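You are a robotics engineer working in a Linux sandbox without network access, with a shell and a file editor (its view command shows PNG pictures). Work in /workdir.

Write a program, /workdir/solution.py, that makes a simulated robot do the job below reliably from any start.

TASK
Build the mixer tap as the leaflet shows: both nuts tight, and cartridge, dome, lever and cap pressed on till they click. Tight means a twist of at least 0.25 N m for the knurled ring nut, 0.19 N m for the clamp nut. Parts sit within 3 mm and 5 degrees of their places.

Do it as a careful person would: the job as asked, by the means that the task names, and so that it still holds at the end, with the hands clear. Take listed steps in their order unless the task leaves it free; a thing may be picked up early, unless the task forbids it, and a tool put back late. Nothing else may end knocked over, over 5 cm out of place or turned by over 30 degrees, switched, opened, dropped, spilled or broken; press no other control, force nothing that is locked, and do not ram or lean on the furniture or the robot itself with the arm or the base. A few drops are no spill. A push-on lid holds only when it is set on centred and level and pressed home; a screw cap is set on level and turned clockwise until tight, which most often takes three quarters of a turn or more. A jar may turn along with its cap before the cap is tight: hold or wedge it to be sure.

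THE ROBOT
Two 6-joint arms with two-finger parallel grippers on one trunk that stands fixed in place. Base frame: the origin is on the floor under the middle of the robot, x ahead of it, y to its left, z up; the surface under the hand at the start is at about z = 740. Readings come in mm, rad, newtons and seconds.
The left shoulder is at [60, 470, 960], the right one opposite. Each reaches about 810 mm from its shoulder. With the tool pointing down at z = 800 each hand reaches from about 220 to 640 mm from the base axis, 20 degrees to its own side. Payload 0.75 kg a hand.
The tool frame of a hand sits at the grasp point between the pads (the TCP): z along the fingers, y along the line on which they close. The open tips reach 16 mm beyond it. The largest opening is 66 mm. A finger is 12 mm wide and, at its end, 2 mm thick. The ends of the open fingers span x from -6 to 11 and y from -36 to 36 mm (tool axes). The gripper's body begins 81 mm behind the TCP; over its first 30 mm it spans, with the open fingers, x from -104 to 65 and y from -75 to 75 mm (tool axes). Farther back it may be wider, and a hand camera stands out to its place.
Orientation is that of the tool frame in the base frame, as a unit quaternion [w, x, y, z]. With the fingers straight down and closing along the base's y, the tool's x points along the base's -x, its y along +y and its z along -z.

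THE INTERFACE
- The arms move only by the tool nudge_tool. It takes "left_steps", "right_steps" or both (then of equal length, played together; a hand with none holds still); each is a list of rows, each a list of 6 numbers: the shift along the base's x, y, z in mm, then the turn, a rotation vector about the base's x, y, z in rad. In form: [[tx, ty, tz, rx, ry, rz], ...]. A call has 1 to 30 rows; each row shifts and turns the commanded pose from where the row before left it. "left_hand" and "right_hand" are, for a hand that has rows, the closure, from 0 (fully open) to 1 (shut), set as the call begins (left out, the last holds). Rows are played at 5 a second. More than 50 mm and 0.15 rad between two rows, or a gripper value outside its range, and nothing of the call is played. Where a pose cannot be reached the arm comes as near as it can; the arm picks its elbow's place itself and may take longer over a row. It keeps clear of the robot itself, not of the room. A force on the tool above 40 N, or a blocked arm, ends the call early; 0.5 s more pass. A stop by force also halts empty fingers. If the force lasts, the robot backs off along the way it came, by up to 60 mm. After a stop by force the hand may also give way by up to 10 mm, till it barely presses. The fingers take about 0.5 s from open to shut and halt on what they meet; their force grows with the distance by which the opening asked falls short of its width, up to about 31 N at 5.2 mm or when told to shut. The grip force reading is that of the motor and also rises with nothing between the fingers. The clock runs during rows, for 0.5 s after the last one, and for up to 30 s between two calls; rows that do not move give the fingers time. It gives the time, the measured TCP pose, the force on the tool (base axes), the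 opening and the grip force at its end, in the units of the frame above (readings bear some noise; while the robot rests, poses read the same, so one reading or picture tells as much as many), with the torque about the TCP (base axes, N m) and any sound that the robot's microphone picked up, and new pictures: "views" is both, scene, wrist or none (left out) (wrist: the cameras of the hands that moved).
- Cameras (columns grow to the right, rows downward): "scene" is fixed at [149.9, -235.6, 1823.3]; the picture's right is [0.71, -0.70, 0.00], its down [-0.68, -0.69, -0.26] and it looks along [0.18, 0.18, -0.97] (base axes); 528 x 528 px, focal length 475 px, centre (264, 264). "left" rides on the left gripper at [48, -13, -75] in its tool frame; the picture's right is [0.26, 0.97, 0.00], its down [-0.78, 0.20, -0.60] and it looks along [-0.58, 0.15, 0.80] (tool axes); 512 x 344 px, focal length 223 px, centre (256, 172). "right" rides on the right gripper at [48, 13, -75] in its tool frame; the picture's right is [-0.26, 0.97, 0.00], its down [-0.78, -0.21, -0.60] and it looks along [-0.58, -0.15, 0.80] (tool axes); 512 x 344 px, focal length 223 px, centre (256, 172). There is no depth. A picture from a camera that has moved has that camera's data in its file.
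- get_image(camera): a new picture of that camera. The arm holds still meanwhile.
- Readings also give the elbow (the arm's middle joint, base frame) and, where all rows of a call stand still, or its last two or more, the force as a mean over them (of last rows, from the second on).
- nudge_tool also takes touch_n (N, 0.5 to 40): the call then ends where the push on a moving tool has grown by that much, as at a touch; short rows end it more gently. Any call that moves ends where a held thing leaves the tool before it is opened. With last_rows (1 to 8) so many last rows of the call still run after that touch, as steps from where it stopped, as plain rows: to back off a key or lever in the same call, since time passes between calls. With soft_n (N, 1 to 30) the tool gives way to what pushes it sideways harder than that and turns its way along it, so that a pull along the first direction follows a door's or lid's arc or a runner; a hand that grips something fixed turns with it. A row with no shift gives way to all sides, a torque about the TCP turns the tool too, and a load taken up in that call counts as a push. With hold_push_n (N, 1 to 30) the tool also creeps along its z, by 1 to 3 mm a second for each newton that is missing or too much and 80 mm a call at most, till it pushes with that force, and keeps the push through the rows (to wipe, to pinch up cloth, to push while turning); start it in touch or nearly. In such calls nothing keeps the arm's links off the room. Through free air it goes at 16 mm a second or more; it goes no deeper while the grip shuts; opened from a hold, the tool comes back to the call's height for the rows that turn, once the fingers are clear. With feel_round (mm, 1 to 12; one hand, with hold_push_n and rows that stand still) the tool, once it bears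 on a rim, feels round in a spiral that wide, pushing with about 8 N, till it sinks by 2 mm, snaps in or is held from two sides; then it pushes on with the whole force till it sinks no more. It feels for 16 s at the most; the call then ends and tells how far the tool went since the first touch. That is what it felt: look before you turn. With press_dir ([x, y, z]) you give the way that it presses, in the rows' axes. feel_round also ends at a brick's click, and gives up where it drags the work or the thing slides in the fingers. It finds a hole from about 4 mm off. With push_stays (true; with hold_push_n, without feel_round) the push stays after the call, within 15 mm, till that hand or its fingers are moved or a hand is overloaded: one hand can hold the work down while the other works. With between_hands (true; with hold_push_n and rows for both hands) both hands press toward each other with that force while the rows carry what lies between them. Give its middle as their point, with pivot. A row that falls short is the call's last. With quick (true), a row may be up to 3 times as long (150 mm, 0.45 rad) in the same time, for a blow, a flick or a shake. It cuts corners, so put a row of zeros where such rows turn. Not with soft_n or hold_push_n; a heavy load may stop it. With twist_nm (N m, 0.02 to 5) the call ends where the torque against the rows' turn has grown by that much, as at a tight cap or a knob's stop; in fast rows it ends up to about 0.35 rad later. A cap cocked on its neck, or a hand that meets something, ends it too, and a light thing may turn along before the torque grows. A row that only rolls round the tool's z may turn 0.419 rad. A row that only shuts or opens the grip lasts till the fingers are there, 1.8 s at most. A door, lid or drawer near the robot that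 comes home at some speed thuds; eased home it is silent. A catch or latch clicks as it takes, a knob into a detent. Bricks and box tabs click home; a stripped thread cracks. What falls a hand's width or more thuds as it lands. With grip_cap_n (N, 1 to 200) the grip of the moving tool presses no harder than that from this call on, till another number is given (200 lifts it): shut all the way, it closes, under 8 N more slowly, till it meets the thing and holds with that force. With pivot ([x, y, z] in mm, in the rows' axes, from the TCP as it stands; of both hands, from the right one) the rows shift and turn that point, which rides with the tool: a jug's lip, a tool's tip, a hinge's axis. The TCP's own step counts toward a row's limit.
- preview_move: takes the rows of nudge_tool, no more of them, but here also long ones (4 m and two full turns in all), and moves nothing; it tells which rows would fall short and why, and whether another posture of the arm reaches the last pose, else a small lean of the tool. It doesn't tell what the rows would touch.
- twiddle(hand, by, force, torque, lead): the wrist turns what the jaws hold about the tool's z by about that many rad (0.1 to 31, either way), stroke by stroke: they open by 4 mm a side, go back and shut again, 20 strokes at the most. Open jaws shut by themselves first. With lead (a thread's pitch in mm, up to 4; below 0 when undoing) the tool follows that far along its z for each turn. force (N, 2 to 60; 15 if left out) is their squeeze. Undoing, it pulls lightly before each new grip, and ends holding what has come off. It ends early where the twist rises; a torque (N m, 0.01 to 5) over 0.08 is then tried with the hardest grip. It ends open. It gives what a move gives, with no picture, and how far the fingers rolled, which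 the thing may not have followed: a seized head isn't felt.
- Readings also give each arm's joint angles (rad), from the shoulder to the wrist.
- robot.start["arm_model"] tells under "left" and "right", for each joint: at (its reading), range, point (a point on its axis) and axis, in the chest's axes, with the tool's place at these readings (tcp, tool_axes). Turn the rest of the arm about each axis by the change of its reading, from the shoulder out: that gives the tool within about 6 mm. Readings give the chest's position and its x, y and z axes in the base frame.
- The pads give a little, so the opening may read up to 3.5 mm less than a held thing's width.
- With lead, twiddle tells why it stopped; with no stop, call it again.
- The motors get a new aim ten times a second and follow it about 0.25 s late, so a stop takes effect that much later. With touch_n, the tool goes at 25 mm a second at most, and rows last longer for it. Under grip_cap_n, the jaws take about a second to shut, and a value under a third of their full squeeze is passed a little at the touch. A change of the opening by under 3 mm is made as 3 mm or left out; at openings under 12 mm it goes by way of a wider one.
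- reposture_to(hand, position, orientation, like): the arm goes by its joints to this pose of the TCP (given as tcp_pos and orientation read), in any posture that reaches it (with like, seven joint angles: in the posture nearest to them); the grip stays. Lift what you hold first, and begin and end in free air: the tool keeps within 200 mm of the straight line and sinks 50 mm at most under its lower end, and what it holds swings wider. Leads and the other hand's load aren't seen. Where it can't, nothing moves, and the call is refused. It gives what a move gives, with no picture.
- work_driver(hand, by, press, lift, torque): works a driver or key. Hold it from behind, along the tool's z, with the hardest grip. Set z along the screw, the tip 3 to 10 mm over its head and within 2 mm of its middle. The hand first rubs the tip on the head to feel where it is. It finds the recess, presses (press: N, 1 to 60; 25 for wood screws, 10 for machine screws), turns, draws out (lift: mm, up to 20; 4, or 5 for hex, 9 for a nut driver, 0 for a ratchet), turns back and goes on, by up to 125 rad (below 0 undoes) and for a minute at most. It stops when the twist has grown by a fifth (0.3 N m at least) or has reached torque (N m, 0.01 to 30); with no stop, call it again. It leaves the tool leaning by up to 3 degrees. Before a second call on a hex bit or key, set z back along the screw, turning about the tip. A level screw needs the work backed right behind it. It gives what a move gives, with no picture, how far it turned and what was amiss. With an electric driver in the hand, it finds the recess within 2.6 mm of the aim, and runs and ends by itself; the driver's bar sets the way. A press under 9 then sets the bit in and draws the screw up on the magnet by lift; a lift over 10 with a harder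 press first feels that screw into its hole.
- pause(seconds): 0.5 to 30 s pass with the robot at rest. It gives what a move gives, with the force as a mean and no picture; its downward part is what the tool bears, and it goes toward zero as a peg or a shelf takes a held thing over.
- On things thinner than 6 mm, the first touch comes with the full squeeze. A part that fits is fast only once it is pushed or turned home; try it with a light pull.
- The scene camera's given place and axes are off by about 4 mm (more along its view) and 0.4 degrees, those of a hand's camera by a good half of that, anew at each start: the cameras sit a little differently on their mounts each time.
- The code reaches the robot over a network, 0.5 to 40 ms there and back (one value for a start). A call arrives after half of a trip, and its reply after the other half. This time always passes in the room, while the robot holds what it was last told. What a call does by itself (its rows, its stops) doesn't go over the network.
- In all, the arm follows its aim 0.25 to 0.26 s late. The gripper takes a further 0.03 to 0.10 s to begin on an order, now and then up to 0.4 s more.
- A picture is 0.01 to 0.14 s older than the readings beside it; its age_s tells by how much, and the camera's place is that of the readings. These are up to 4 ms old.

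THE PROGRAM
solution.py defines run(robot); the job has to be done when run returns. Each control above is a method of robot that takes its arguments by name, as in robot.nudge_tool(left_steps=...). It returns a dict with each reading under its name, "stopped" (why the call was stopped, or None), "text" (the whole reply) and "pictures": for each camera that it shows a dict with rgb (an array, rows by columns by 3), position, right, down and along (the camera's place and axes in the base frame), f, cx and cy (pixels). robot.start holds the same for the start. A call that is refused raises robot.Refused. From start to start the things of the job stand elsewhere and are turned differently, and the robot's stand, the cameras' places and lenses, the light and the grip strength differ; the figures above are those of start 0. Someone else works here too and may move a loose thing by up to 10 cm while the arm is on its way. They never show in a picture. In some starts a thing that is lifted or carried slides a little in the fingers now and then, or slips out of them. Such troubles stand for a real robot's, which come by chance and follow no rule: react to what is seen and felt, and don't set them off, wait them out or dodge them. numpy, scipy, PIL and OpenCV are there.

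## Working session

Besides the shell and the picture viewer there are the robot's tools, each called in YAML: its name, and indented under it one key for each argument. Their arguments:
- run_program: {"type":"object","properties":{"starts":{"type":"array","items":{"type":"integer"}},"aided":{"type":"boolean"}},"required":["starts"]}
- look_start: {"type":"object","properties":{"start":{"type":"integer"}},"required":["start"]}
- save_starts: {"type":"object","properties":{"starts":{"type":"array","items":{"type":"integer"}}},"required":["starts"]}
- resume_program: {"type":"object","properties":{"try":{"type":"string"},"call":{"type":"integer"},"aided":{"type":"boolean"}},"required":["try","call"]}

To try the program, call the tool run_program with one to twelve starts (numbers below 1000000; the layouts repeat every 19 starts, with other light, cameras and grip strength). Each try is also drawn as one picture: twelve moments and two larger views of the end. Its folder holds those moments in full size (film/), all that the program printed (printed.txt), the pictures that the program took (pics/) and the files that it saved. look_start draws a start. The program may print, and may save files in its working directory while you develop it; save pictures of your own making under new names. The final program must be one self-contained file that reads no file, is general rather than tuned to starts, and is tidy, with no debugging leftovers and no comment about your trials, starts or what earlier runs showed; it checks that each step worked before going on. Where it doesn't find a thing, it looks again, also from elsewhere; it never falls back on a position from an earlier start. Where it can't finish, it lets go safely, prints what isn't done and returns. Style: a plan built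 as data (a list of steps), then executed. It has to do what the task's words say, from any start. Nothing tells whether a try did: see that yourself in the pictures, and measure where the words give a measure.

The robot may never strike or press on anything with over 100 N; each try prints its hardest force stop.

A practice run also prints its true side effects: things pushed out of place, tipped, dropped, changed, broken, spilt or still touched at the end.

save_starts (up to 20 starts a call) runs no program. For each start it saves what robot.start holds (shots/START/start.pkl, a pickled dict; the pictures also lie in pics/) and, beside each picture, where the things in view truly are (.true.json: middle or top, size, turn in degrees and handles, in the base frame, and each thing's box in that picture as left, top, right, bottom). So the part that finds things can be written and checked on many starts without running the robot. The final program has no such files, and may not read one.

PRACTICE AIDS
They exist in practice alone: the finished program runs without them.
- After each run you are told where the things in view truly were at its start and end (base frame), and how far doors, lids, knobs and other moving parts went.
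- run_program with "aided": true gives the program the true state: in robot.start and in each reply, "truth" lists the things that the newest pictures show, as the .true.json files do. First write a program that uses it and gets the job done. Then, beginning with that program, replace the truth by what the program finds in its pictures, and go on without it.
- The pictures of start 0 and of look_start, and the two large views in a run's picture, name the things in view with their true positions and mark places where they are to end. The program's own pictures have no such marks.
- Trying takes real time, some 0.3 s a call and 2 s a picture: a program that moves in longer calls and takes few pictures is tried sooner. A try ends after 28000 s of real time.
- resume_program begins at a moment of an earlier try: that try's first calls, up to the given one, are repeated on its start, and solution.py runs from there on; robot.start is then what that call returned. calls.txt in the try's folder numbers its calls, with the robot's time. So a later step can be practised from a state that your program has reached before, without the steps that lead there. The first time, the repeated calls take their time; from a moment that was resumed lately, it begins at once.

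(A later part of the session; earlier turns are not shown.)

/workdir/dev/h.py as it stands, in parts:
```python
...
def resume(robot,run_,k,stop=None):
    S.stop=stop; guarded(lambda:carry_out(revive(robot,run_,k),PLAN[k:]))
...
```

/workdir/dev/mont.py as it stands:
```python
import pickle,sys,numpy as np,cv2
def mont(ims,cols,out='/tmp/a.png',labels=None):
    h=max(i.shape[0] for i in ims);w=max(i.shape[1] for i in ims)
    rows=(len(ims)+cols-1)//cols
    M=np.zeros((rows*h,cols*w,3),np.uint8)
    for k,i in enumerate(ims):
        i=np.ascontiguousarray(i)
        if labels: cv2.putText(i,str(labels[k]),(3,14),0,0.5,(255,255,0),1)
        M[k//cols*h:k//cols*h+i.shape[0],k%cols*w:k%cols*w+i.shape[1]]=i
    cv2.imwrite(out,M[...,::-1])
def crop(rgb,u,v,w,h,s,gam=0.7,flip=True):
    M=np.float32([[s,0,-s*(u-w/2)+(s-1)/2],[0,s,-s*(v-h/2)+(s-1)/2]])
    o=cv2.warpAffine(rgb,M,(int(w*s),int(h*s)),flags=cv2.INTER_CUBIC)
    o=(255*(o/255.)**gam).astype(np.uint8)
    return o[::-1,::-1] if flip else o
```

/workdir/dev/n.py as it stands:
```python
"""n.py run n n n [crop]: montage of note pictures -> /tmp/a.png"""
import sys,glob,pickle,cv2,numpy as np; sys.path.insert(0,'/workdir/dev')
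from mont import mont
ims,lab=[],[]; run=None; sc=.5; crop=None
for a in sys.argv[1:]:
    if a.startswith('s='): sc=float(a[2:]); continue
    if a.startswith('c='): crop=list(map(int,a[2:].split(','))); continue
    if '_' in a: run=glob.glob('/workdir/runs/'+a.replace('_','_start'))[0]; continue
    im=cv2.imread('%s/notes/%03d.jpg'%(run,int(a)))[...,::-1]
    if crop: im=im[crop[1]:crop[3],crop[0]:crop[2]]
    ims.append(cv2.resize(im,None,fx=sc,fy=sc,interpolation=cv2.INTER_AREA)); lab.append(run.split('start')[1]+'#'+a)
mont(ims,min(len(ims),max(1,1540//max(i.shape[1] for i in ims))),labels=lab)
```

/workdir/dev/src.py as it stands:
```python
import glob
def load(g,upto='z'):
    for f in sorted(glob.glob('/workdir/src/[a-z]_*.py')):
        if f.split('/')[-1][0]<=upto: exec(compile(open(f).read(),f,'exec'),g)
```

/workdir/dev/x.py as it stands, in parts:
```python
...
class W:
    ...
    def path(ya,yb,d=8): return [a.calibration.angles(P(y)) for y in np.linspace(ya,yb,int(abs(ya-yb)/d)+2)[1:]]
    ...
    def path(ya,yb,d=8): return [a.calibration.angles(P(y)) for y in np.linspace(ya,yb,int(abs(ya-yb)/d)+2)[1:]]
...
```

resume_program:
  try: "039_start94"
  call: 332
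  aided: true

```text
start 94: the program ran to its end; ended at 806 s after 87 calls; force stops 0; side effects: none; picture: runs/040_start94/film.png
truly, at the start (base frame, mm): base seal middle [416.0, 76.0, 765.0], turned -90.0 degrees; base ring middle [516.0, 76.0, 762.0], turned -90.0 degrees; slide ring middle [416.0, 161.0, 766.0], turned -90.0 degrees; swivel spout middle [528.0, -250.0, 787.0], turned 0.0 degrees; slide ring middle [516.0, 161.0, 766.0], turned -90.0 degrees; limiter ring middle [356.0, -94.0, 755.0], turned 10.0 degrees; knurled ring nut middle [389.0, 280.0, 762.0], turned -18.0 degrees; tap cartridge middle [461.0, -164.0, 790.0], turned -90.0 degrees; clamp nut middle [522.0, 288.0, 766.0], turned -73.0 degrees; dome cover middle [461.0, -239.0, 772.0], turned -90.0 degrees; mixer lever middle [354.0, -260.0, 769.0], turned -158.0 degrees; lever cap middle [395.0, -382.0, 761.0], turned -87.0 degrees; tap body middle [491.0, -49.0, 820.0], turned -90.0 degrees; tap parts board middle [466.0, -49.0, 760.0], turned -90.0 degrees
truly, at the end (base frame, mm): base seal middle [492.0, -49.0, 772.0], turned -115.0 degrees; base ring middle [491.0, -49.0, 781.0], turned 149.0 degrees; slide ring middle [491.0, -49.0, 790.0], turned -106.0 degrees; swivel spout middle [406.0, -46.0, 825.0], turned -92.0 degrees; slide ring middle [492.0, -49.0, 853.0], turned 163.0 degrees; limiter ring middle [388.0, -108.0, 760.0], turned -117.0 degrees; knurled ring nut middle [491.0, -48.0, 863.0], turned -86.0 degrees; tap cartridge middle [461.0, -163.0, 790.0], turned -90.0 degrees; clamp nut middle [522.0, 289.0, 766.0], turned -73.0 degrees; dome cover middle [462.0, -238.0, 772.0], turned -90.0 degrees; mixer lever middle [354.0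, -259.0, 769.0], turned -158.0 degrees; lever cap middle [396.0, -381.0, 761.0], turned -87.0 degrees; tap body middle [491.0, -48.0, 820.0], turned -90.0 degrees; tap parts board middle [466.0, -48.0, 760.0], turned -90.0 degrees; leaflet middle [748.0, 8.0, 873.0], turned -75.0 degrees; cup divider middle [493.0, 584.0, 806.0], turned -90.0 degrees
truly, parts that move: brown mailer left front ear turns from 90 (shut) to 0 (open) degrees: -0 at the start, -0 to -0 on the way, -0 at the end; brown mailer left inner wall turns from 90 (shut) to 0 (open) degrees: 0 at the start, 0 to 0 on the way, 0 at the end; brown mailer left wall top turns from 90 (shut) to 0 (open) degrees: 0 at the start, 0 to 0 on the way, 0 at the end; brown mailer left outer wall turns from 90 (shut) to 0 (open) degrees: -0 at the start, -0 to -0 on the way, -0 at the end
stopped as asked
clock 806 cpu 5 calls 87 rss 115
```

```bash
cd /workdir; cut -c1-230 runs/040_start94/trace.txt | sed 's/follow<//' | sed -n 8,60p
```

```text
641.4 r settle<approach n2 [489.5 -31.0 893.7] sp43 miss [0.4 1.3 0.0] dq [0.0 0.5 -1.0 0.2 0.7 0.1] lead [-0.1 -0.8 -1.0 0.0 -0.1 -0.2] off [-2.1 -1.1 -4.3] F[-8.6 -9.5 -0.5] w66 
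642.4 r settle<approach n2 [489.3 -32.3 892.8] sp44 miss [0.0 -0.2 -0.7] dq [0.0 -0.0 0.2 -0.1 -0.2 -0.1] lead [-0.1 -0.8 -1.2 0.2 0.8 -0.0] off [-2.0 -1.1 -4.3] F[2.4 2.0 1.7] w66 
643.7 r go<move n4 [492.1 -28.3 885.0] sp43 miss [0.3 2.0 2.7] dq [0.1 -0.2 -0.0 -0.0 -0.4 0.3] lead [-0.3 -0.3 -1.7 0.5 0.7 -0.7] off [-2.0 -1.1 -4.3] F[-1.0 -0.8 2.6] w66 
644.7 r settle<approach n2 [491.8 -31.0 880.8] sp44 miss [0.3 -0.6 -1.6] dq [-0.0 0.2 -0.1 -0.2 0.1 0.0] lead [-0.3 -0.5 -1.1 0.3 0.7 -0.2] off [-2.1 -1.1 -4.3] F[-0.8 -0.8 1.5] w66 
645.6 r settle<approach n2 [492.0 -29.5 881.9] sp43 miss [0.1 0.6 0.1] dq [-0.0 0.1 -0.2 0.1 0.1 -0.0] lead [-0.3 -0.6 -1.5 0.4 0.5 -0.2] off [-2.1 -1.1 -4.3] F[-10.1 -8.6 0.0] w66 
648.9 r go<tighten n8 [494.3 -32.1 882.5] sp14 miss [-0.2 -1.0 0.2] dq [-0.1 -0.1 0.1 -0.0 0.2 0.2] lead [-0.2 0.5 -3.4 0.4 1.8 -0.1] off [-2.0 -1.1 -4.3] F[-13.6 -10.4 -1.3] w66 
649.9 r settle<tighten n2 [495.6 -31.0 881.3] sp14 miss [1.2 0.2 -1.3] dq [-0.0 0.3 -0.4 -0.1 0.0 -0.2] lead [-0.2 0.1 -3.0 0.5 1.6 0.2] off [-2.0 -1.1 -4.3] F[3.1 1.9 0.8] w66 
650.9 r settle<tighten n2 [494.4 -31.3 881.2] sp14 miss [-0.1 -0.2 -0.2] dq [0.0 -0.1 0.2 -0.1 -0.1 -0.1] lead [-0.2 0.2 -3.2 0.5 2.1 0.2] off [-2.0 -1.1 -4.3] F[4.3 3.1 2.1] w66 
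652.6 r shut<tighten<do n5 [494.5 -31.4 881.1] sp14  lead [-0.1 0.2 -3.2 0.3 2.0 0.1] off [-2.0 -1.1 -4.3] F[11.9 9.2 7.0] w54 
657.6 r turn_nut<tighten n22 [491.1 -27.8 880.8] sp11 miss [-0.2 -0.0 -1.5] dq [-0.0 -0.1 0.4 0.1 -0.4 -0.1] lead [0.1 -0.1 -2.7 -0.3 1.3 -0.2] off [-2.0 -1.1 -4.3] F[-10.8 -12.4 -0.3] w54 
658.5 r relax<tighten<do n2 [491.3 -27.7 880.8] sp11  lead [-0.1 -1.1 -1.7 -0.0 0.6 -0.6] off [-2.0 -1.1 -4.3] F[11.6 14.4 3.9] w54 
659.9 r open<tighten<do n3 [491.4 -27.1 880.3] sp11  lead [-0.1 -1.2 -1.7 -0.1 0.7 -0.5] off [-2.0 -1.1 -4.3] F[8.8 10.4 1.2] w66 
660.6 r look<tighten<do n1 [491.4 -27.1 880.3] sp11  lead [-0.1 -1.2 -1.7 -0.1 0.7 -0.5] off [-2.0 -1.1 -4.3] F[9.1 9.6 1.5] w66 
666.0 r go<tighten n13 [493.7 -30.0 881.6] sp14 miss [-0.4 0.7 -0.1] dq [0.0 0.1 -0.1 0.2 0.0 0.0] lead [-0.2 0.4 -3.4 0.3 2.0 0.0] off [-2.0 -1.1 -4.3] F[-14.6 -11.2 -0.6] w66 
667.7 r shut<tighten<do n5 [494.2 -30.1 881.9] sp14  lead [-0.2 0.1 -2.8 0.4 1.6 -0.1] off [-2.0 -1.1 -4.3] F[-13.3 -11.3 0.3] w55 
673.5 r turn_nut<tighten n22 [492.1 -28.1 881.7] sp10 miss [1.0 -0.7 -0.1] dq [-0.1 0.2 -0.3 -0.0 0.2 -0.8] lead [0.1 -0.3 -2.0 -0.3 0.8 0.6] off [-2.0 -1.1 -4.3] F[-12.0 -15.3 0.8] w55 
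674.4 r relax<tighten<do n2 [492.0 -28.1 881.9] sp9  lead [-0.0 -1.4 -1.2 -0.3 0.2 -0.5] off [-2.0 -1.1 -4.3] F[-11.6 -15.9 -6.2] w55 
675.8 r open<tighten<do n3 [492.5 -27.3 881.2] sp10  lead [-0.1 -1.2 -1.7 -0.2 0.9 -0.2] off [-2.0 -1.1 -4.3] F[9.8 12.7 0.7] w66 
676.5 r look<tighten<do n1 [492.5 -27.4 881.2] sp10  lead [-0.1 -1.2 -1.8 -0.2 0.9 -0.2] off [-2.0 -1.1 -4.3] F[8.2 10.2 -0.1] w66 
681.7 r go<tighten n12 [493.3 -28.9 881.2] sp8 miss [-0.4 0.9 0.2] dq [0.1 0.6 -1.2 -0.1 0.9 0.1] lead [-0.4 -0.0 -2.6 0.5 1.3 -0.2] off [-2.0 -1.1 -4.3] F[-13.2 -11.7 -1.7] w66 
682.6 r settle<tighten n2 [494.8 -30.1 880.1] sp9 miss [1.0 -0.6 -1.0] dq [-0.0 -0.1 0.4 -0.2 -0.5 -0.1] lead [-0.3 0.1 -3.0 0.4 1.8 0.3] off [-1.8 -1.0 -4.3] F[5.5 4.9 2.9] w66 
683.6 r settle<tighten n2 [493.7 -29.4 877.9] sp9 miss [0.0 0.3 -2.3] dq [0.0 0.0 0.4 0.0 -0.5 0.4] lead [-0.4 0.1 -3.4 0.5 2.1 -0.1] off [-1.8 -1.0 -4.3] F[7.7 5.9 1.5] w66 
684.5 r settle<tighten n2 [493.3 -29.7 877.8] sp9 miss [-0.2 -0.2 -3.2] dq [0.0 -0.0 0.6 0.0 -0.5 0.0] lead [-0.4 0.1 -3.9 0.5 2.4 -0.1] off [-1.8 -1.0 -4.3] F[-10.6 -8.0 -1.8] w66 
685.5 r settle<tighten n2 [493.1 -29.3 882.7] sp8 miss [-0.5 0.1 1.8] dq [0.0 0.4 -1.1 0.1 1.0 -0.0] lead [-0.4 -1.8 -2.8 0.4 1.4 -0.1] off [-1.8 -1.0 -4.3] F[2.4 2.6 -5.2] w66 
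687.2 r shut<tighten<do n5 [493.8 -29.7 883.1] sp8  lead [-0.3 -1.8 -2.9 0.4 1.5 -0.0] off [-1.8 -1.0 -4.3] F[9.1 9.0 -2.0] w54 
691.6 r turn_nut<tighten n19 [492.7 -28.5 882.7] sp11 miss [1.0 -0.6 1.7] dq [-0.1 -0.4 0.4 0.0 -0.3 -0.8] lead [0.0 -0.3 -2.5 -0.1 1.2 0.6] off [-1.8 -1.0 -4.3] F[-8.5 -9.9 -0.1] w54 
692.5 r relax<tighten<do n2 [492.6 -28.5 882.8] sp11  lead [-0.2 -1.5 -1.8 0.1 0.7 -0.4] off [-1.8 -1.0 -4.3] F[-2.7 -2.6 -0.3] w54 
693.9 r open<tighten<do n3 [492.5 -28.5 883.1] sp11  lead [-0.2 -1.4 -1.8 0.1 0.7 -0.4] off [-1.8 -1.0 -4.3] F[-4.5 -4.0 -3.0] w66 
694.6 r look<tighten<do n1 [492.6 -28.4 883.1] sp11  lead [-0.2 -1.5 -1.7 0.1 0.6 -0.4] off [-1.8 -1.0 -4.3] F[-4.8 -4.3 -3.2] w66 
699.6 r go<tighten n12 [494.2 -30.2 884.6] sp10 miss [0.4 0.2 4.0] dq [-0.1 -0.3 -0.2 0.2 0.2 0.1] lead [-0.3 0.3 -3.1 0.3 1.6 -0.2] off [-1.8 -1.0 -4.3] F[-14.2 -11.4 -2.4] w66 
700.5 r settle<tighten n2 [494.6 -30.2 881.5] sp10 miss [0.8 0.4 0.9] dq [0.0 -0.4 0.7 -0.1 -0.8 0.1] lead [-0.3 0.7 -3.7 0.4 2.4 -0.3] off [-1.8 -1.0 -4.3] F[3.3 4.5 3.0] w66 
701.6 r settle<tighten n2 [492.0 -32.2 875.8] sp10 miss [-2.0 -1.5 -4.4] dq [-0.0 0.6 -0.3 0.1 0.8 -0.1] lead [-0.3 0.1 -2.5 0.3 1.5 -0.1] off [-1.8 -1.0 -4.3] F[-2.9 -2.0 1.0] w66 
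702.5 r settle<tighten n2 [493.9 -30.6 877.6] sp10 miss [-0.1 -0.2 -2.5] dq [0.0 -0.2 0.8 -0.0 -0.7 -0.0] lead [-0.3 0.3 -4.2 0.3 2.3 -0.1] off [-1.8 -1.0 -4.3] F[-3.2 -2.8 -0.7] w66 
703.5 r settle<tighten n2 [494.2 -30.3 878.7] sp10 miss [0.3 0.3 -1.9] dq [-0.0 0.0 0.4 0.0 -0.5 0.0] lead [-0.3 0.4 -4.1 0.3 2.6 -0.1] off [-1.8 -1.0 -4.3] F[6.1 5.9 2.1] w66 
705.2 r shut<tighten<do n5 [494.2 -30.5 879.0] sp10  lead [-0.3 0.3 -3.8 0.5 2.3 -0.2] off [-1.8 -1.0 -4.3] F[7.4 5.0 2.6] w54 
709.6 r turn_nut<tighten n19 [491.8 -28.6 878.7] sp10 miss [0.1 -0.1 -1.8] dq [-0.0 0.4 -0.4 0.0 0.3 0.2] lead [-0.0 -0.5 -2.1 -0.2 1.0 -0.4] off [-1.8 -1.0 -4.3] F[-11.4 -13.4 0.1] w54 
710.5 r relax<tighten<do n2 [491.8 -28.6 878.7] sp10  lead [-0.1 -1.0 -2.2 -0.0 1.1 -0.4] off [-1.8 -1.0 -4.3] F[-7.0 -7.5 -1.5] w54 
711.9 r open<tighten<do n3 [491.9 -28.4 883.5] sp9  lead [-0.1 -1.1 -1.2 -0.0 0.1 -0.4] off [-1.8 -1.0 -4.3] F[-8.8 -9.5 -2.3] w66 
712.6 r look<tighten<do n1 [492.0 -28.4 883.6] sp9  lead [-0.1 -1.1 -1.1 -0.0 0.0 -0.3] off [-1.8 -1.0 -4.3] F[-8.8 -9.0 -1.8] w66 
717.5 r go<tighten n12 [493.6 -30.3 880.3] sp10 miss [0.1 -0.1 0.2] dq [0.0 0.1 -0.2 -0.1 0.1 0.0] lead [-0.3 0.4 -3.6 0.5 2.1 -0.2] off [-1.8 -1.0 -4.3] F[-12.8 -10.9 -1.5] w66 
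719.3 r shut<tighten<do n5 [493.9 -30.4 880.4] sp10  lead [-0.3 0.4 -3.5 0.6 2.1 -0.3] off [-1.8 -1.0 -4.3] F[-13.2 -12.1 -0.5] w55 
724.5 r turn_nut<tighten n19 [491.9 -28.4 879.9] sp10 miss [0.4 -0.1 -0.2] dq [-0.0 0.5 -0.9 0.0 0.7 0.1] lead [0.0 -0.7 -1.5 -0.2 0.4 -0.3] off [-1.8 -1.0 -4.3] F[-12.9 -15.5 0.5] w55 
725.4 r relax<tighten<do n2 [491.8 -28.4 880.0] sp10  lead [-0.1 -1.0 -2.2 0.0 1.0 -0.4] off [-1.8 -1.0 -4.3] F[-4.7 -4.4 -2.3] w55 
726.8 r open<tighten<do n3 [491.9 -28.2 879.3] sp10  lead [-0.1 -1.1 -2.1 0.0 1.0 -0.4] off [-1.8 -1.0 -4.3] F[10.8 9.8 1.3] w66 
727.5 r look<tighten<do n1 [491.8 -28.2 879.3] sp10  lead [-0.1 -1.1 -2.2 0.0 1.0 -0.4] off [-1.8 -1.0 -4.3] F[10.4 9.8 0.6] w66 
732.4 r go<tighten n12 [493.7 -30.4 880.4] sp10 miss [-0.0 0.0 0.8] dq [0.0 -0.1 0.1 -0.1 -0.0 -0.2] lead [-0.3 0.6 -3.7 0.5 2.1 0.0] off [-1.8 -1.0 -4.3] F[-13.8 -11.7 -1.5] w66 
734.2 r shut<tighten<do n5 [494.0 -30.2 880.5] sp9  lead [-0.3 0.2 -3.0 0.6 1.7 0.0] off [-1.8 -1.0 -4.3] F[-14.0 -12.4 -0.1] w55 
738.5 r turn_nut<tighten n19 [492.0 -28.3 880.4] sp10 miss [0.2 0.1 0.8] dq [0.0 0.3 -0.6 -0.1 0.5 -0.1] lead [-0.1 -0.4 -1.8 0.0 0.6 0.1] off [-1.8 -1.0 -4.3] F[-12.0 -13.0 -0.4] w55 
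739.5 r relax<tighten<do n2 [492.0 -28.3 880.5] sp10  lead [-0.1 -1.0 -2.1 0.1 0.9 -0.5] off [-1.8 -1.0 -4.3] F[-1.3 -2.4 -2.6] w55 
740.9 r open<tighten<do n3 [491.6 -28.9 881.8] sp10  lead [-0.1 -1.0 -1.7 0.1 0.3 -0.4] off [-1.8 -1.0 -4.3] F[-8.6 -8.1 -2.8] w66 
741.6 r look<tighten<do n1 [491.6 -28.8 882.0] sp10  lead [-0.1 -0.9 -1.9 0.0 0.5 -0.4] off [-1.8 -1.0 -4.3] F[-6.9 -8.1 -1.8] w66 
746.6 r go<tighten n12 [493.2 -30.0 879.1] sp9 miss [-0.5 0.4 -0.1] dq [0.1 0.4 -0.8 -0.0 0.6 0.2] lead [-0.3 0.1 -2.9 0.5 1.5 -0.2] off [-1.8 -1.0 -4.3] F[-13.8 -12.1 -0.7] w66 
748.3 r shut<tighten<do n5 [494.0 -29.6 879.3] sp9  lead [-0.3 0.1 -2.9 0.5 1.7 -0.3] off [-1.8 -1.0 -4.3] F[3.6 3.3 4.9] w54 
```

```bash
cd /workdir; sed -n '/(13) cpu/,/(15) cpu/p' runs/039_start91/log.txt | cut -c1-150 | head -32; sed -n '/(13) cpu/,/(15) cpu/p' runs/039_start81/log.txt | cut -c1-150 | grep -A8 "(14)"; sed -n '/(10) cpu/,/(11) cpu/p' runs/039_start92/log.txt | cut -c1-150 | head -20; cat > solution.py <<'E'
import sys; sys.path.insert(0,'/workdir/dev')
import h
h.ATTEMPTS=1
def run(robot): h.resume(robot,'039_start91',14,15)
E
```

```text
948.9 STEP start the clamp nut (13) cpu 81 calls 446
948.9 pick left clamp nut (0 -25 0) [431.9 305.4 768.9] tilt 0.02 slant 24.98 
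959.1 see clamp nut 0.84 [0.6 0.9 0.0] [-0.0 0.0 0.0] #53 T[442.0 308.0 766.0] t0 y179
966.1 at [0.1 -0.1 0.5] [8.4 -2.4 -5.7] 
987.5 load clamp nut 48.00 0.67 [-0.9 0.1 -0.4] [-0.1 -2.5 -0.5] #54 T[493.0 2.0 950.0] t0 y-95
987.5 body 0.76 plate 43.24 [0.0 -0.4 0.0] 0.21 #55 T[492.0 1.0 820.0] t0 y-90
991.9 over left (0 -25 0) 27.20 [0.4 0.4 172.5 0.1 0.1] 
993.4 lower [1.4 0.6 164.5 -0.2 -0.2] [1.0 -0.9 2.7] 
995.0 lower [0.7 0.9 155.6 -0.2 0.1] [1.1 -1.2 2.9] 
996.5 lower [1.1 0.2 147.1 -0.3 0.1] [1.1 -0.9 1.8] 
998.1 lower [0.8 0.2 139.4 -0.3 0.1] [0.7 -0.8 2.9] 
999.7 lower [0.9 -0.1 132.0 -0.3 -0.0] [1.7 -0.9 2.6] 
1001.2 lower [0.5 -0.2 126.1 -0.2 -0.5] [0.7 -0.5 4.5] 
1002.6 lower [0.5 -0.7 125.3 -0.3 -0.4] [-0.7 -0.2 6.7] 
1004.1 wiggle 9 [0.1 0.5 120.6 -0.1 0.1] [-3.7 3.9 3.0] 
1005.3 started 12 [0.2 0.2 120.5 -0.3 -0.1] [8.6 -11.1 1.1] 
1009.9 STEP tighten the clamp nut (14) cpu 83 calls 477
1031.3 body 0.52 plate 101.63 [0.0 0.0 -0.0] 0.36 #56 T[492.0 1.0 820.0] t0 y-90
1035.6 body 0.27 plate 0.00 [2.6 2.4 0.0] 0.36 #57 T[492.0 1.0 820.0] t0 y-90
1041.7    jump [-0.0 1.3 0.2 0.1 0.5 -0.2] [0.2 0.2 0.2 0.2 0.2 0.2] 
1041.7 TROUBLE the right hand does not get to its place 
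1057.9 body 0.54 plate 121.98 [-0.1 -0.0 -0.0] 0.37 #58 T[492.0 2.0 820.0] t0 y-90
1061.4 body 0.31 plate 1.00 [0.8 0.9 0.0] 0.37 #59 T[492.0 2.0 820.0] t0 y-90
1082.0 turn 120 slant 34.51 twist -0.01 0.19 [-7.5 -12.8 0.4] 
1085.3 body 0.28 plate 23.00 [0.2 -0.5 0.0] 0.37 #60 T[492.0 2.0 820.0] t0 y-90
1098.2 turn 228 slant 34.66 twist -0.00 0.19 [-9.2 -15.7 -0.4] 
1101.6 body 0.27 plate 23.00 [0.0 -0.5 0.0] 0.37 #61 T[492.0 2.0 820.0] t0 y-90
1116.1 turn 336 slant 34.65 twist -0.02 0.18 [-11.3 -16.5 1.5] 
1119.6 body 0.29 plate 23.00 [0.2 -0.5 0.0] 0.37 #62 T[492.0 2.0 820.0] t0 y-90
1130.7 turn 444 slant 34.78 twist 0.01 0.18 [-8.0 -13.9 -1.9] 
1134.6 body 0.26 plate 24.00 [0.4 -0.6 0.0] 0.37 #63 T[492.0 2.0 820.0] t0 y-90
1149.5 turn 552 slant 34.88 twist 0.06 0.11 [-10.6 -15.6 3.3] 
955.8 STEP tighten the clamp nut (14) cpu 84 calls 483
977.0 body 0.49 plate 108.43 [-0.3 -0.5 0.0] -0.46 #57 T[391.0 -49.0 820.0] t0 y-90
980.5 body 0.50 plate 53.38 [0.3 0.2 0.0] -0.37 #58 T[391.0 -49.0 820.0] t0 y-90
984.4    jump [-0.0 1.0 1.0 0.1 -1.3 0.0] [0.2 0.2 0.2 0.2 0.2 0.2] 
984.4 TROUBLE the right hand does not get to its place 
998.0 body 0.50 plate 130.90 [-0.2 0.0 0.0] -0.42 #59 T[391.0 -49.0 820.0] t0 y-90
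1001.5 body 0.49 plate 55.36 [0.3 0.1 0.0] -0.35 #60 T[391.0 -49.0 820.0] t0 y-90
1032.7 turn 312 slant 0.55 twist 0.01 0.08 [2.1 2.5 5.4] 
1035.7 body 0.32 plate 30.00 [0.2 -0.2 0.0] -0.35 #61 T[392.0 -49.0 820.0] t0 y-90
686.6 STEP tighten the ring nut (10) cpu 72 calls 368
695.6 body 0.79 plate 128.83 [0.1 0.1 -0.0] -0.34 #46 T[491.0 -49.0 820.0] t0 y-90
699.1 body 0.74 plate 35.92 [0.1 -0.1 -0.0] -0.23 #47 T[491.0 -49.0 820.0] t0 y-90
715.1 turn 198 slant 14.53 twist 0.00 0.13 [-12.4 -15.9 -4.8] 
718.9 body 0.68 plate 43.00 [0.2 -0.0 0.0] -0.34 #48 T[491.0 -49.0 820.0] t0 y-90
730.9 turn 324 slant 14.95 twist 0.02 0.06 [-4.1 -5.9 0.6] 
734.8 body 0.68 plate 42.00 [-0.1 0.4 -0.0] -0.34 #49 T[491.0 -49.0 820.0] t0 y-90
750.7 turn 450 slant 15.06 twist 0.01 0.13 [-11.2 -14.1 0.0] 
754.2 body 0.66 plate 40.00 [0.4 -0.1 -0.0] -0.37 #50 T[492.0 -49.0 820.0] t0 y-90
768.2 turn 570 slant 15.07 twist 0.06 0.17 [-11.4 -13.7 -1.2] 
772.1 body 0.70 plate 42.00 [0.2 -0.3 0.0] -0.30 #51 T[492.0 -49.0 820.0] t0 y-90
786.7 turn 696 slant 14.72 twist 0.00 0.11 [-13.4 -15.5 0.1] 
790.6 body 0.66 plate 43.00 [-0.3 0.4 -0.0] -0.40 #52 T[492.0 -49.0 820.0] t0 y-90
801.5 TROUBLE the fingers closed to 41 mm on the ring nut 
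819.4 body 0.79 plate 126.71 [0.3 -0.3 -0.0] -0.35 #53 T[492.0 -49.0 820.0] t0 y-90
823.0 body 0.71 plate 33.99 [-0.0 0.2 0.0] -0.25 #54 T[492.0 -49.0 820.0] t0 y-90
838.5 turn 822 slant 14.83 twist 0.03 0.14 [-15.4 -15.8 -0.8] 
842.4 body 0.57 plate 42.00 [0.1 -0.0 -0.0] -0.41 #55 T[492.0 -49.0 820.0] t0 y-90
854.6 turn 948 slant 14.93 twist 0.04 0.13 [-11.2 -14.0 0.0] 
858.5 body 0.63 plate 43.00 [-0.1 0.0 -0.0] -0.41 #56 T[492.0 -49.0 820.0] t0 y-90
```

resume_program:
  try: "039_start91"
  call: 477
  aided: true

```text
start 91: the program ran to its end; ended at 1042 s after 12 calls; force stops 0; side effects: mt nut is still touched; picture: runs/041_start91/film.png
truly, at the start (base frame, mm): base seal middle [416.0, 126.0, 765.0], turned -90.0 degrees; base ring middle [542.0, 351.0, 758.0], turned -10.0 degrees; slide ring middle [416.0, 211.0, 766.0], turned -90.0 degrees; swivel spout middle [528.0, -200.0, 787.0], turned 0.0 degrees; slide ring middle [516.0, 211.0, 766.0], turned -90.0 degrees; limiter ring middle [362.0, -40.0, 760.0], turned -78.0 degrees; knurled ring nut middle [366.0, 289.0, 762.0], turned -92.0 degrees; tap cartridge middle [459.0, -134.0, 773.0], turned 44.0 degrees; clamp nut middle [441.0, 308.0, 766.0], turned 179.0 degrees; dome cover middle [370.0, -116.0, 772.0], turned 59.0 degrees; mixer lever middle [346.0, -269.0, 769.0], turned -59.0 degrees; lever cap middle [441.0, -250.0, 761.0], turned -95.0 degrees; tap body middle [491.0, 1.0, 820.0], turned -90.0 degrees; tap parts board middle [466.0, 1.0, 760.0], turned -90.0 degrees; fudge box middle [496.0, -412.0, 749.0], turned -3.0 degrees; brown mailer left inner wall middle [408.0, -483.0, 741.0], turned to 0.0 degrees (shut 90.0, open 0.0)
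truly, at the end (base frame, mm): base seal middle [491.0, 1.0, 772.0], turned 135.0 degrees; base ring middle [492.0, 1.0, 781.0], turned -177.0 degrees; slide ring middle [492.0, 1.0, 853.0], turned 174.0 degrees; swivel spout middle [406.0, 4.0, 825.0], turned -92.0 degrees; slide ring middle [491.0, 1.0, 790.0], turned 44.0 degrees; limiter ring middle [362.0, -40.0, 760.0], turned -78.0 degrees; knurled ring nut middle [492.0, 2.0, 863.0], turned 88.0 degrees; tap cartridge middle [492.0, 1.0, 888.0], turned 130.0 degrees; clamp nut middle [492.0, 2.0, 887.0], turned -97.0 degrees; dome cover middle [370.0, -116.0, 772.0], turned 59.0 degrees; mixer lever middle [347.0, -268.0, 769.0], turned -59.0 degrees; lever cap middle [441.0, -250.0, 761.0], turned -95.0 degrees; tap body middle [492.0, 2.0, 820.0], turned -90.0 degrees; tap parts board middle [467.0, 1.0, 760.0], turned -90.0 degrees; leaflet middle [700.0, 50.0, 873.0], turned -91.0 degrees; cup divider middle [493.0, 634.0, 806.0], turned -90.0 degrees
truly, parts that move: brown mailer left inner wall turns from 90 (shut) to 0 (open) degrees: 0 at the start, 0 to 0 on the way, 0 at the end; brown mailer left front ear turns from 90 (shut) to 0 (open) degrees: -0 at the start, -0 to -0 on the way, -0 at the end; brown mailer left wall top turns from 90 (shut) to 0 (open) degrees: 0 at the start, 0 to 0 on the way, 0 at the end; brown mailer left outer wall turns from 90 (shut) to 0 (open) degrees: -0 at the start, -0 to -0 on the way, -0 at the end; brown mailer left lid wing turns from 90 (shut) to 0 (open) degrees: 0 at the start, 0 to 0 on the way, 0 at the end; brown mailer left back ear turns from 90 (shut) to 0 (open) degrees: 0 at the start, 0 to 0 on the way, 0 at the end
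tighten the clamp nut: the right hand does not get to its place
not done: tighten the clamp nut; fit the limiter ring; set the dome on; click the dome home; set the lever on; click the lever home; set the cap on; click the cap home; take the hands away
clock 1041 cpu 2 calls 12 rss 114
```

```bash
cd /workdir; cut -c1-230 runs/041_start91/trace.txt | sed 's/follow<//'; python3 dev/n.py 041_91 s=0.6 1 2; ls runs/041_start91/film
```

```text
1021.3 l go<travel n26 [250.7 451.3 1051.0] sp250 miss [0.7 1.3 1.0] dq [0.4 -0.5 0.1 -0.0 -0.5 0.1] lead [-0.2 -1.0 -0.1 -0.2 0.5 -0.1] off [0.1 -0.2 -0.6] F[4.8 -0.9 1.1] w66 
1026.0 r go<travel n21 [387.7 -12.4 942.6] sp16 miss [-0.9 0.4 -2.9] dq [0.1 0.1 0.5 -0.1 -0.4 -0.2] lead [-0.0 0.3 -3.2 -0.5 1.9 0.9] off [-1.5 0.8 -5.2] F[-10.0 -13.8 -3.3] w42 
1026.8 r look<view<<genexpr> n1 [387.8 -12.4 942.7] sp16  lead [-0.0 0.3 -3.1 -0.5 1.9 1.0] off [-1.1 0.5 -5.5] F[-8.6 -13.5 -3.1] w42 
1030.6 r go<travel n16 [455.2 -69.1 947.0] sp15 miss [0.8 -0.9 1.5] dq [-0.1 0.1 -0.4 -0.1 0.4 0.4] lead [-0.1 -2.3 -1.2 -0.1 0.5 0.3] off [-1.1 0.5 -5.5] F[2.5 2.5 -3.1] w42 
1031.4 r look<view<<genexpr> n1 [455.3 -69.0 947.3] sp15  lead [-0.2 -2.2 -1.3 0.0 0.6 0.2] off [-1.1 0.5 -5.2] F[2.3 1.8 -3.3] w42 
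1034.9 r go<travel n14 [482.6 -3.4 949.8] sp59 miss [0.5 0.3 -0.7] dq [0.0 0.1 -0.0 -0.1 -0.2 -0.3] lead [0.2 -0.6 -0.7 -0.8 0.5 1.7] off [-1.1 0.5 -5.2] F[0.3 1.1 3.8] w42 
1035.7 r look<tighten<do n1 [482.8 -3.5 948.9] sp59  lead [0.1 -0.7 -0.7 -0.6 0.6 1.6] off [-1.1 0.5 -5.2] F[-0.3 -0.8 2.1] w42 
1038.1 r go<approach n9 [479.8 -8.2 916.5] sp75 miss [1.7 -0.2 6.2] dq [-0.1 -0.5 0.0 -0.3 -0.3 0.6] lead [0.2 -0.2 -1.2 -0.4 0.7 1.1] off [-1.1 0.5 -5.2] F[-7.7 -9.2 4.8] w42 
1039.1 r settle<approach n2 [480.2 -7.9 916.3] sp74 miss [2.1 0.2 6.0] dq [-0.2 -0.3 -0.3 0.2 0.0 0.0] lead [0.4 -0.1 -0.9 -0.7 1.0 1.0] off [-1.2 0.6 -5.2] F[-8.0 -9.2 5.5] w42 
1040.0 r settle<approach n2 [481.2 -7.5 916.2] sp75 miss [3.2 0.9 5.9] dq [-0.1 -0.1 -0.7 -0.2 0.2 0.3] lead [0.5 0.0 0.2 -0.4 0.4 0.7] off [-1.2 0.5 -5.1] F[0.9 -0.3 13.8] w42 
1041.8 r go<move n6 [486.3 -1.7 916.3] sp69 miss [3.6 1.3 15.8] dq [-0.2 -1.2 -0.3 0.3 -0.4 -0.6] lead [0.6 0.9 -0.6 -1.0 1.3 1.8] off [-1.2 0.5 -5.1] F[-7.1 -8.8 15.5] w42 
00_0s.png
01_42s.png
02_70s.png
03_136s.png
04_195s.png
05_244s.png
06_344s.png
07_433s.png
08_606s.png
09_837s.png
10_929s.png
11_1042s.png
```

View /tmp/a.png

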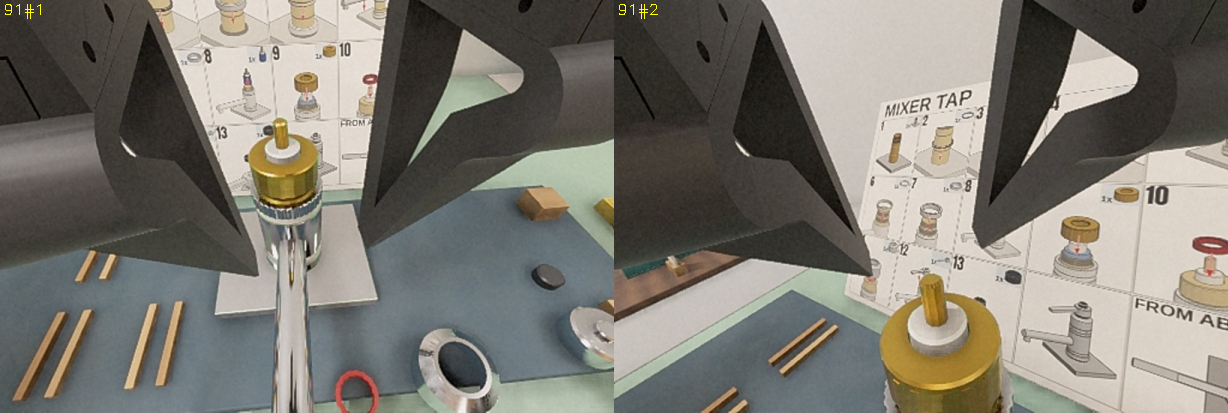

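```bash
cd /workdir; sed -n '/(1) cpu/,/(2) cpu/p' runs/039_start91/log.txt | cut -c1-170; sed -n '/(7) cpu/,/(8) cpu/p' runs/039_start81/log.txt | cut -c1-150; grep "found" runs/039_start90/log.txt runs/039_start83/log.txt| cut -c1-900; grep -B3 -A3 "searched" runs/039_start84/log.txt runs/039_start92/log.txt -h | cut -c1-150
```

```text
94.7 STEP stand the cartridge up, so that it cannot roll (1) cpu 57 calls 48
94.7 pick right cartridge (1 -90 0) [443.1 -130.9 773.6] tilt 89.96 slant 0.04 
129.4 see cartridge 0.64 [0.7 0.3 0.0] [-0.0 -0.0 -0.2] #2 T[459.0 -134.0 773.0] t90 y44
134.3 at [-0.1 0.2 0.5] [0.4 0.4 3.5] 
137.8 set down cartridge [475.9 -138.2 773.5] tilt 90.00 slant 0.00 
144.0 load cartridge 33.60 0.55 [0.3 -0.1 -0.6] [0.0 1.5 0.5] #3 T[447.0 -145.0 795.0] t90 y116
147.3 down [1.3 0.6 0.6] [1.3 0.6 9.3] 
153.7 see cartridge 0.69 [-0.5 1.8 0.0] [-0.0 0.0 0.6] #4 T[449.0 -143.0 774.0] t90 y106
153.7 pick right cartridge (1 55 0) [453.3 -142.9 773.5] tilt 90.00 slant 35.00 
165.1 see cartridge 0.75 [0.4 -0.6 0.0] [-0.0 0.0 -0.1] #5 T[449.0 -143.0 774.0] t90 y106
172.5    jump [-0.0 -0.2 0.2 1.0 0.1 -1.2] [0.2 0.2 0.2 0.2 0.2 0.2] 
174.4    jump [0.1 -0.0 2.3 -0.4 -6.9 0.6] [0.2 2.8 3.1 0.2 0.9 0.2] 
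174.4 at [0.5 -0.8 -1.6] [-3.5 -2.6 2.8] 
177.9    jump [2.4 -1.7 0.2 -0.1 -0.3 -0.2] [1.5 0.2 0.2 0.3 0.2 0.3] 
177.9 set down cartridge [452.7 -144.6 756.0] tilt 0.00 slant 55.00 
188.9 load cartridge 33.20 0.40 [-9.9 0.2 12.1] [-0.0 -8.8 -0.3] #6 T[463.0 -142.0 806.0] t2 y-138
193.8 down [1.6 0.4 3.3] [-4.2 -4.3 6.6] 
200.1 see cartridge 0.64 [0.1 -0.5 0.0] [-0.0 -0.0 0.3] #7 T[458.0 -143.0 790.0] t0 y-140
200.1 STEP fit the base seal (2) cpu 62 calls 88
505.7 STEP fit the upper slide ring (7) cpu 71 calls 259
505.7 pick left slide ring (0 -15 0) [328.8 179.0 766.7] tilt 0.00 slant 15.00 
516.0 see slide ring 0.83 [-0.2 0.2 -0.0] [0.0 0.0 0.0] #31 T[316.0 161.0 766.0] t0 y-90
523.2 at [-0.2 0.1 -1.1] [0.4 -1.0 1.4] 
535.5 load slide ring 53.90 0.80 [-2.0 -0.4 -0.0] [-0.1 -1.1 -0.2] #32 T[391.0 -48.0 905.0] t1 y60
535.5 body 0.81 plate 73.07 [0.8 1.3 -0.0] -0.66 #33 T[391.0 -49.0 820.0] t0 y-90
541.6 over left (0 -15 0) 16.30 [0.1 -0.3 136.7 -0.1 -0.5] 
543.1 lower [-0.4 0.4 125.4 0.1 0.0] [-8.3 14.0 -1.2] 
544.6 lower [0.9 -0.8 116.0 -0.4 -0.3] [2.0 -2.2 3.2] 
546.2 lower [0.8 -1.6 108.8 -0.4 -0.2] [2.6 -4.5 6.9] 
547.7 lower [0.8 -1.1 105.4 -0.5 -0.2] [-4.9 6.4 9.3] 
552.9 wiggle 9 [0.8 -1.0 105.1 0.2 -0.4] [0.3 -1.6 10.5] 
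558.2 wiggle 12 [0.7 -0.7 104.8 -0.1 0.5] [-1.5 1.2 13.2] 
563.5 wiggle 15 [0.7 -0.7 104.5 -0.2 0.7] [-0.9 3.3 14.4] 
565.0 lower [1.5 -1.4 104.3 -0.7 0.2] [-3.2 4.1 22.7] 
570.2 wiggle 9 [1.1 -1.3 104.5 -0.3 0.2] [5.5 -8.9 13.3] 
575.5 wiggle 12 [1.1 -1.2 104.5 -0.3 0.2] [0.7 -0.6 13.3] 
580.8 wiggle 15 [1.1 -1.2 104.4 -0.3 0.6] [3.0 -6.8 15.5] 
586.0 wiggle 20 [1.1 -1.0 104.2 -0.1 0.2] [1.5 -3.1 18.4] 
586.0 TROUBLE the slide ring does not go on 
586.9 set down slide ring [528.0 220.8 740.0] tilt 0.00 slant 15.00 
595.7 load slide ring 53.90 0.49 [-1.1 0.6 -1.4] [0.1 -17.9 0.1] #34 T[520.0 204.0 770.0] t17 y-61
598.7 down [2.5 -0.7 8.2] [-0.5 0.4 3.9] 
603.6 see slide ring 0.69 [-0.2 -0.4 0.0] [0.0 0.0 -0.0] #35 T[516.0 204.0 743.0] t0 y-60
604.6 pick left slide ring (0 -15 0) [529.3 220.1 743.5] tilt 0.00 slant 15.00 
608.1 see slide ring 0.69 [0.0 0.1 0.0] [-0.0 -0.0 -0.0] #36 T[516.0 204.0 743.0] t0 y-60
613.5 at [0.0 1.0 0.7] [-0.5 0.8 3.1] 
624.1 load slide ring 53.90 0.74 [-0.1 -0.4 -1.0] [-0.0 -0.4 -0.1] #37 T[390.0 -49.0 904.0] t0 y14
624.1 body 0.79 plate 68.66 [0.1 -0.1 -0.0] -0.66 #38 T[391.0 -49.0 820.0] t0 y-90
626.3 over left (0 -15 0) 15.85 [0.4 0.3 136.0 -0.6 0.4] 
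627.8 lower [0.2 0.7 125.4 0.1 -0.1] [-0.5 2.3 3.7] 
629.4 lower [-0.6 -0.4 113.9 0.2 -0.1] [-1.7 2.3 1.6] 
630.9 lower [-0.3 0.2 102.9 0.0 -0.1] [0.0 -0.1 2.7] 
632.4 lower [0.6 -0.4 94.1 -0.1 -0.3] [1.4 -2.9 5.6] 
636.8 STEP start the ring nut (8) cpu 75 calls 328
runs/039_start90/log.txt:88.7 found #1 slide ring [402.7 111.1 766.6] t0 0.81; slide ring [503.1 111.5 766.6] t0 0.80; limiter ring [369.9 -53.3 760.2] t0 0.82; base seal [403.3 25.9 765.2] t0 0.55; cartridge [261.3 -168.1 757.3] t90 0.60; clamp nut [512.7 254.7 762.8] t29 0.57; cap [517.5 -480.2 746.0] t0 0.60; spout [518.8 -273.8 788.9] t1 0.57; lever [338.2 -330.2 762.4] t35 0.48; base ring [552.4 36.7 761.3] t0 0.79; dome [450.2 -289.2 773.0] t0 0.71; ring nut [349.2 247.1 754.3] t20 0.69
runs/039_start83/log.txt:90.4 found #1 slide ring [521.6 99.7 766.6] t0 0.84; slide ring [421.3 99.4 766.7] t0 0.79; clamp nut [451.1 196.4 769.0] t0 0.75; limiter ring [378.7 -141.2 760.1] t0 0.80; base seal [421.8 13.9 765.3] t0 0.61; cartridge [467.9 -226.1 780.1] t0 0.50; spout [536.1 -286.0 789.9] t1 0.57; lever [405.1 -317.1 768.0] t0 0.61; base ring [521.8 14.7 761.4] t0 0.88; dome [468.0 -300.8 773.0] t0 0.70; ring nut [369.3 227.6 756.0] t22 0.67
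446.3 STEP fit the spout (6) cpu 68 calls 240
446.3 pick right spout (0 -5 270) [528.3 -261.1 788.8] tilt 1.27 slant 3.76 
450.0 see spout 0.14 [0.7 1.4 -0.1] [1.0 0.0 -0.5] #28 T[521.0 -331.0 784.0] t3 y0
462.3 searched spout False (([522.0 -292.3 787.0] 3.55)) #29 spout [522.0 -292.3 787.0] t3 0.65
462.3 pick right spout (1 -90 0) [522.0 -292.3 787.0] tilt 3.55 slant 4.74 
470.2 see spout 0.64 [-1.0 0.8 -0.1] [0.6 0.9 0.3] #30 T[521.0 -331.0 784.0] t3 y0
480.3 at [0.4 0.4 0.1] [8.2 3.0 -5.3] 
--
400.9 STEP make room for the spout (5) cpu 60 calls 206
400.9 pick right limiter ring (0 0 0) [363.1 -67.7 760.2] tilt 0.01 slant 0.01 
406.6 see limiter ring 0.07 [1.1 -0.5 -0.0] [0.0 0.0 -0.0] #22 T[392.0 -94.0 760.0] t0 y136
421.4 searched limiter ring False (([383.4 -90.2 760.1] 0.00)) #23 limiter ring [383.4 -90.2 760.1] t0 0.86
421.4 STEP fit the spout (6) cpu 63 calls 216
421.4 pick right spout (0 0 270) [519.5 -221.6 788.8] tilt 1.41 slant 1.41 
428.1 see spout 0.59 [0.7 0.1 -0.1] [-0.1 -0.9 -0.1] #24 T[528.0 -250.0 787.0] t0 y0
```

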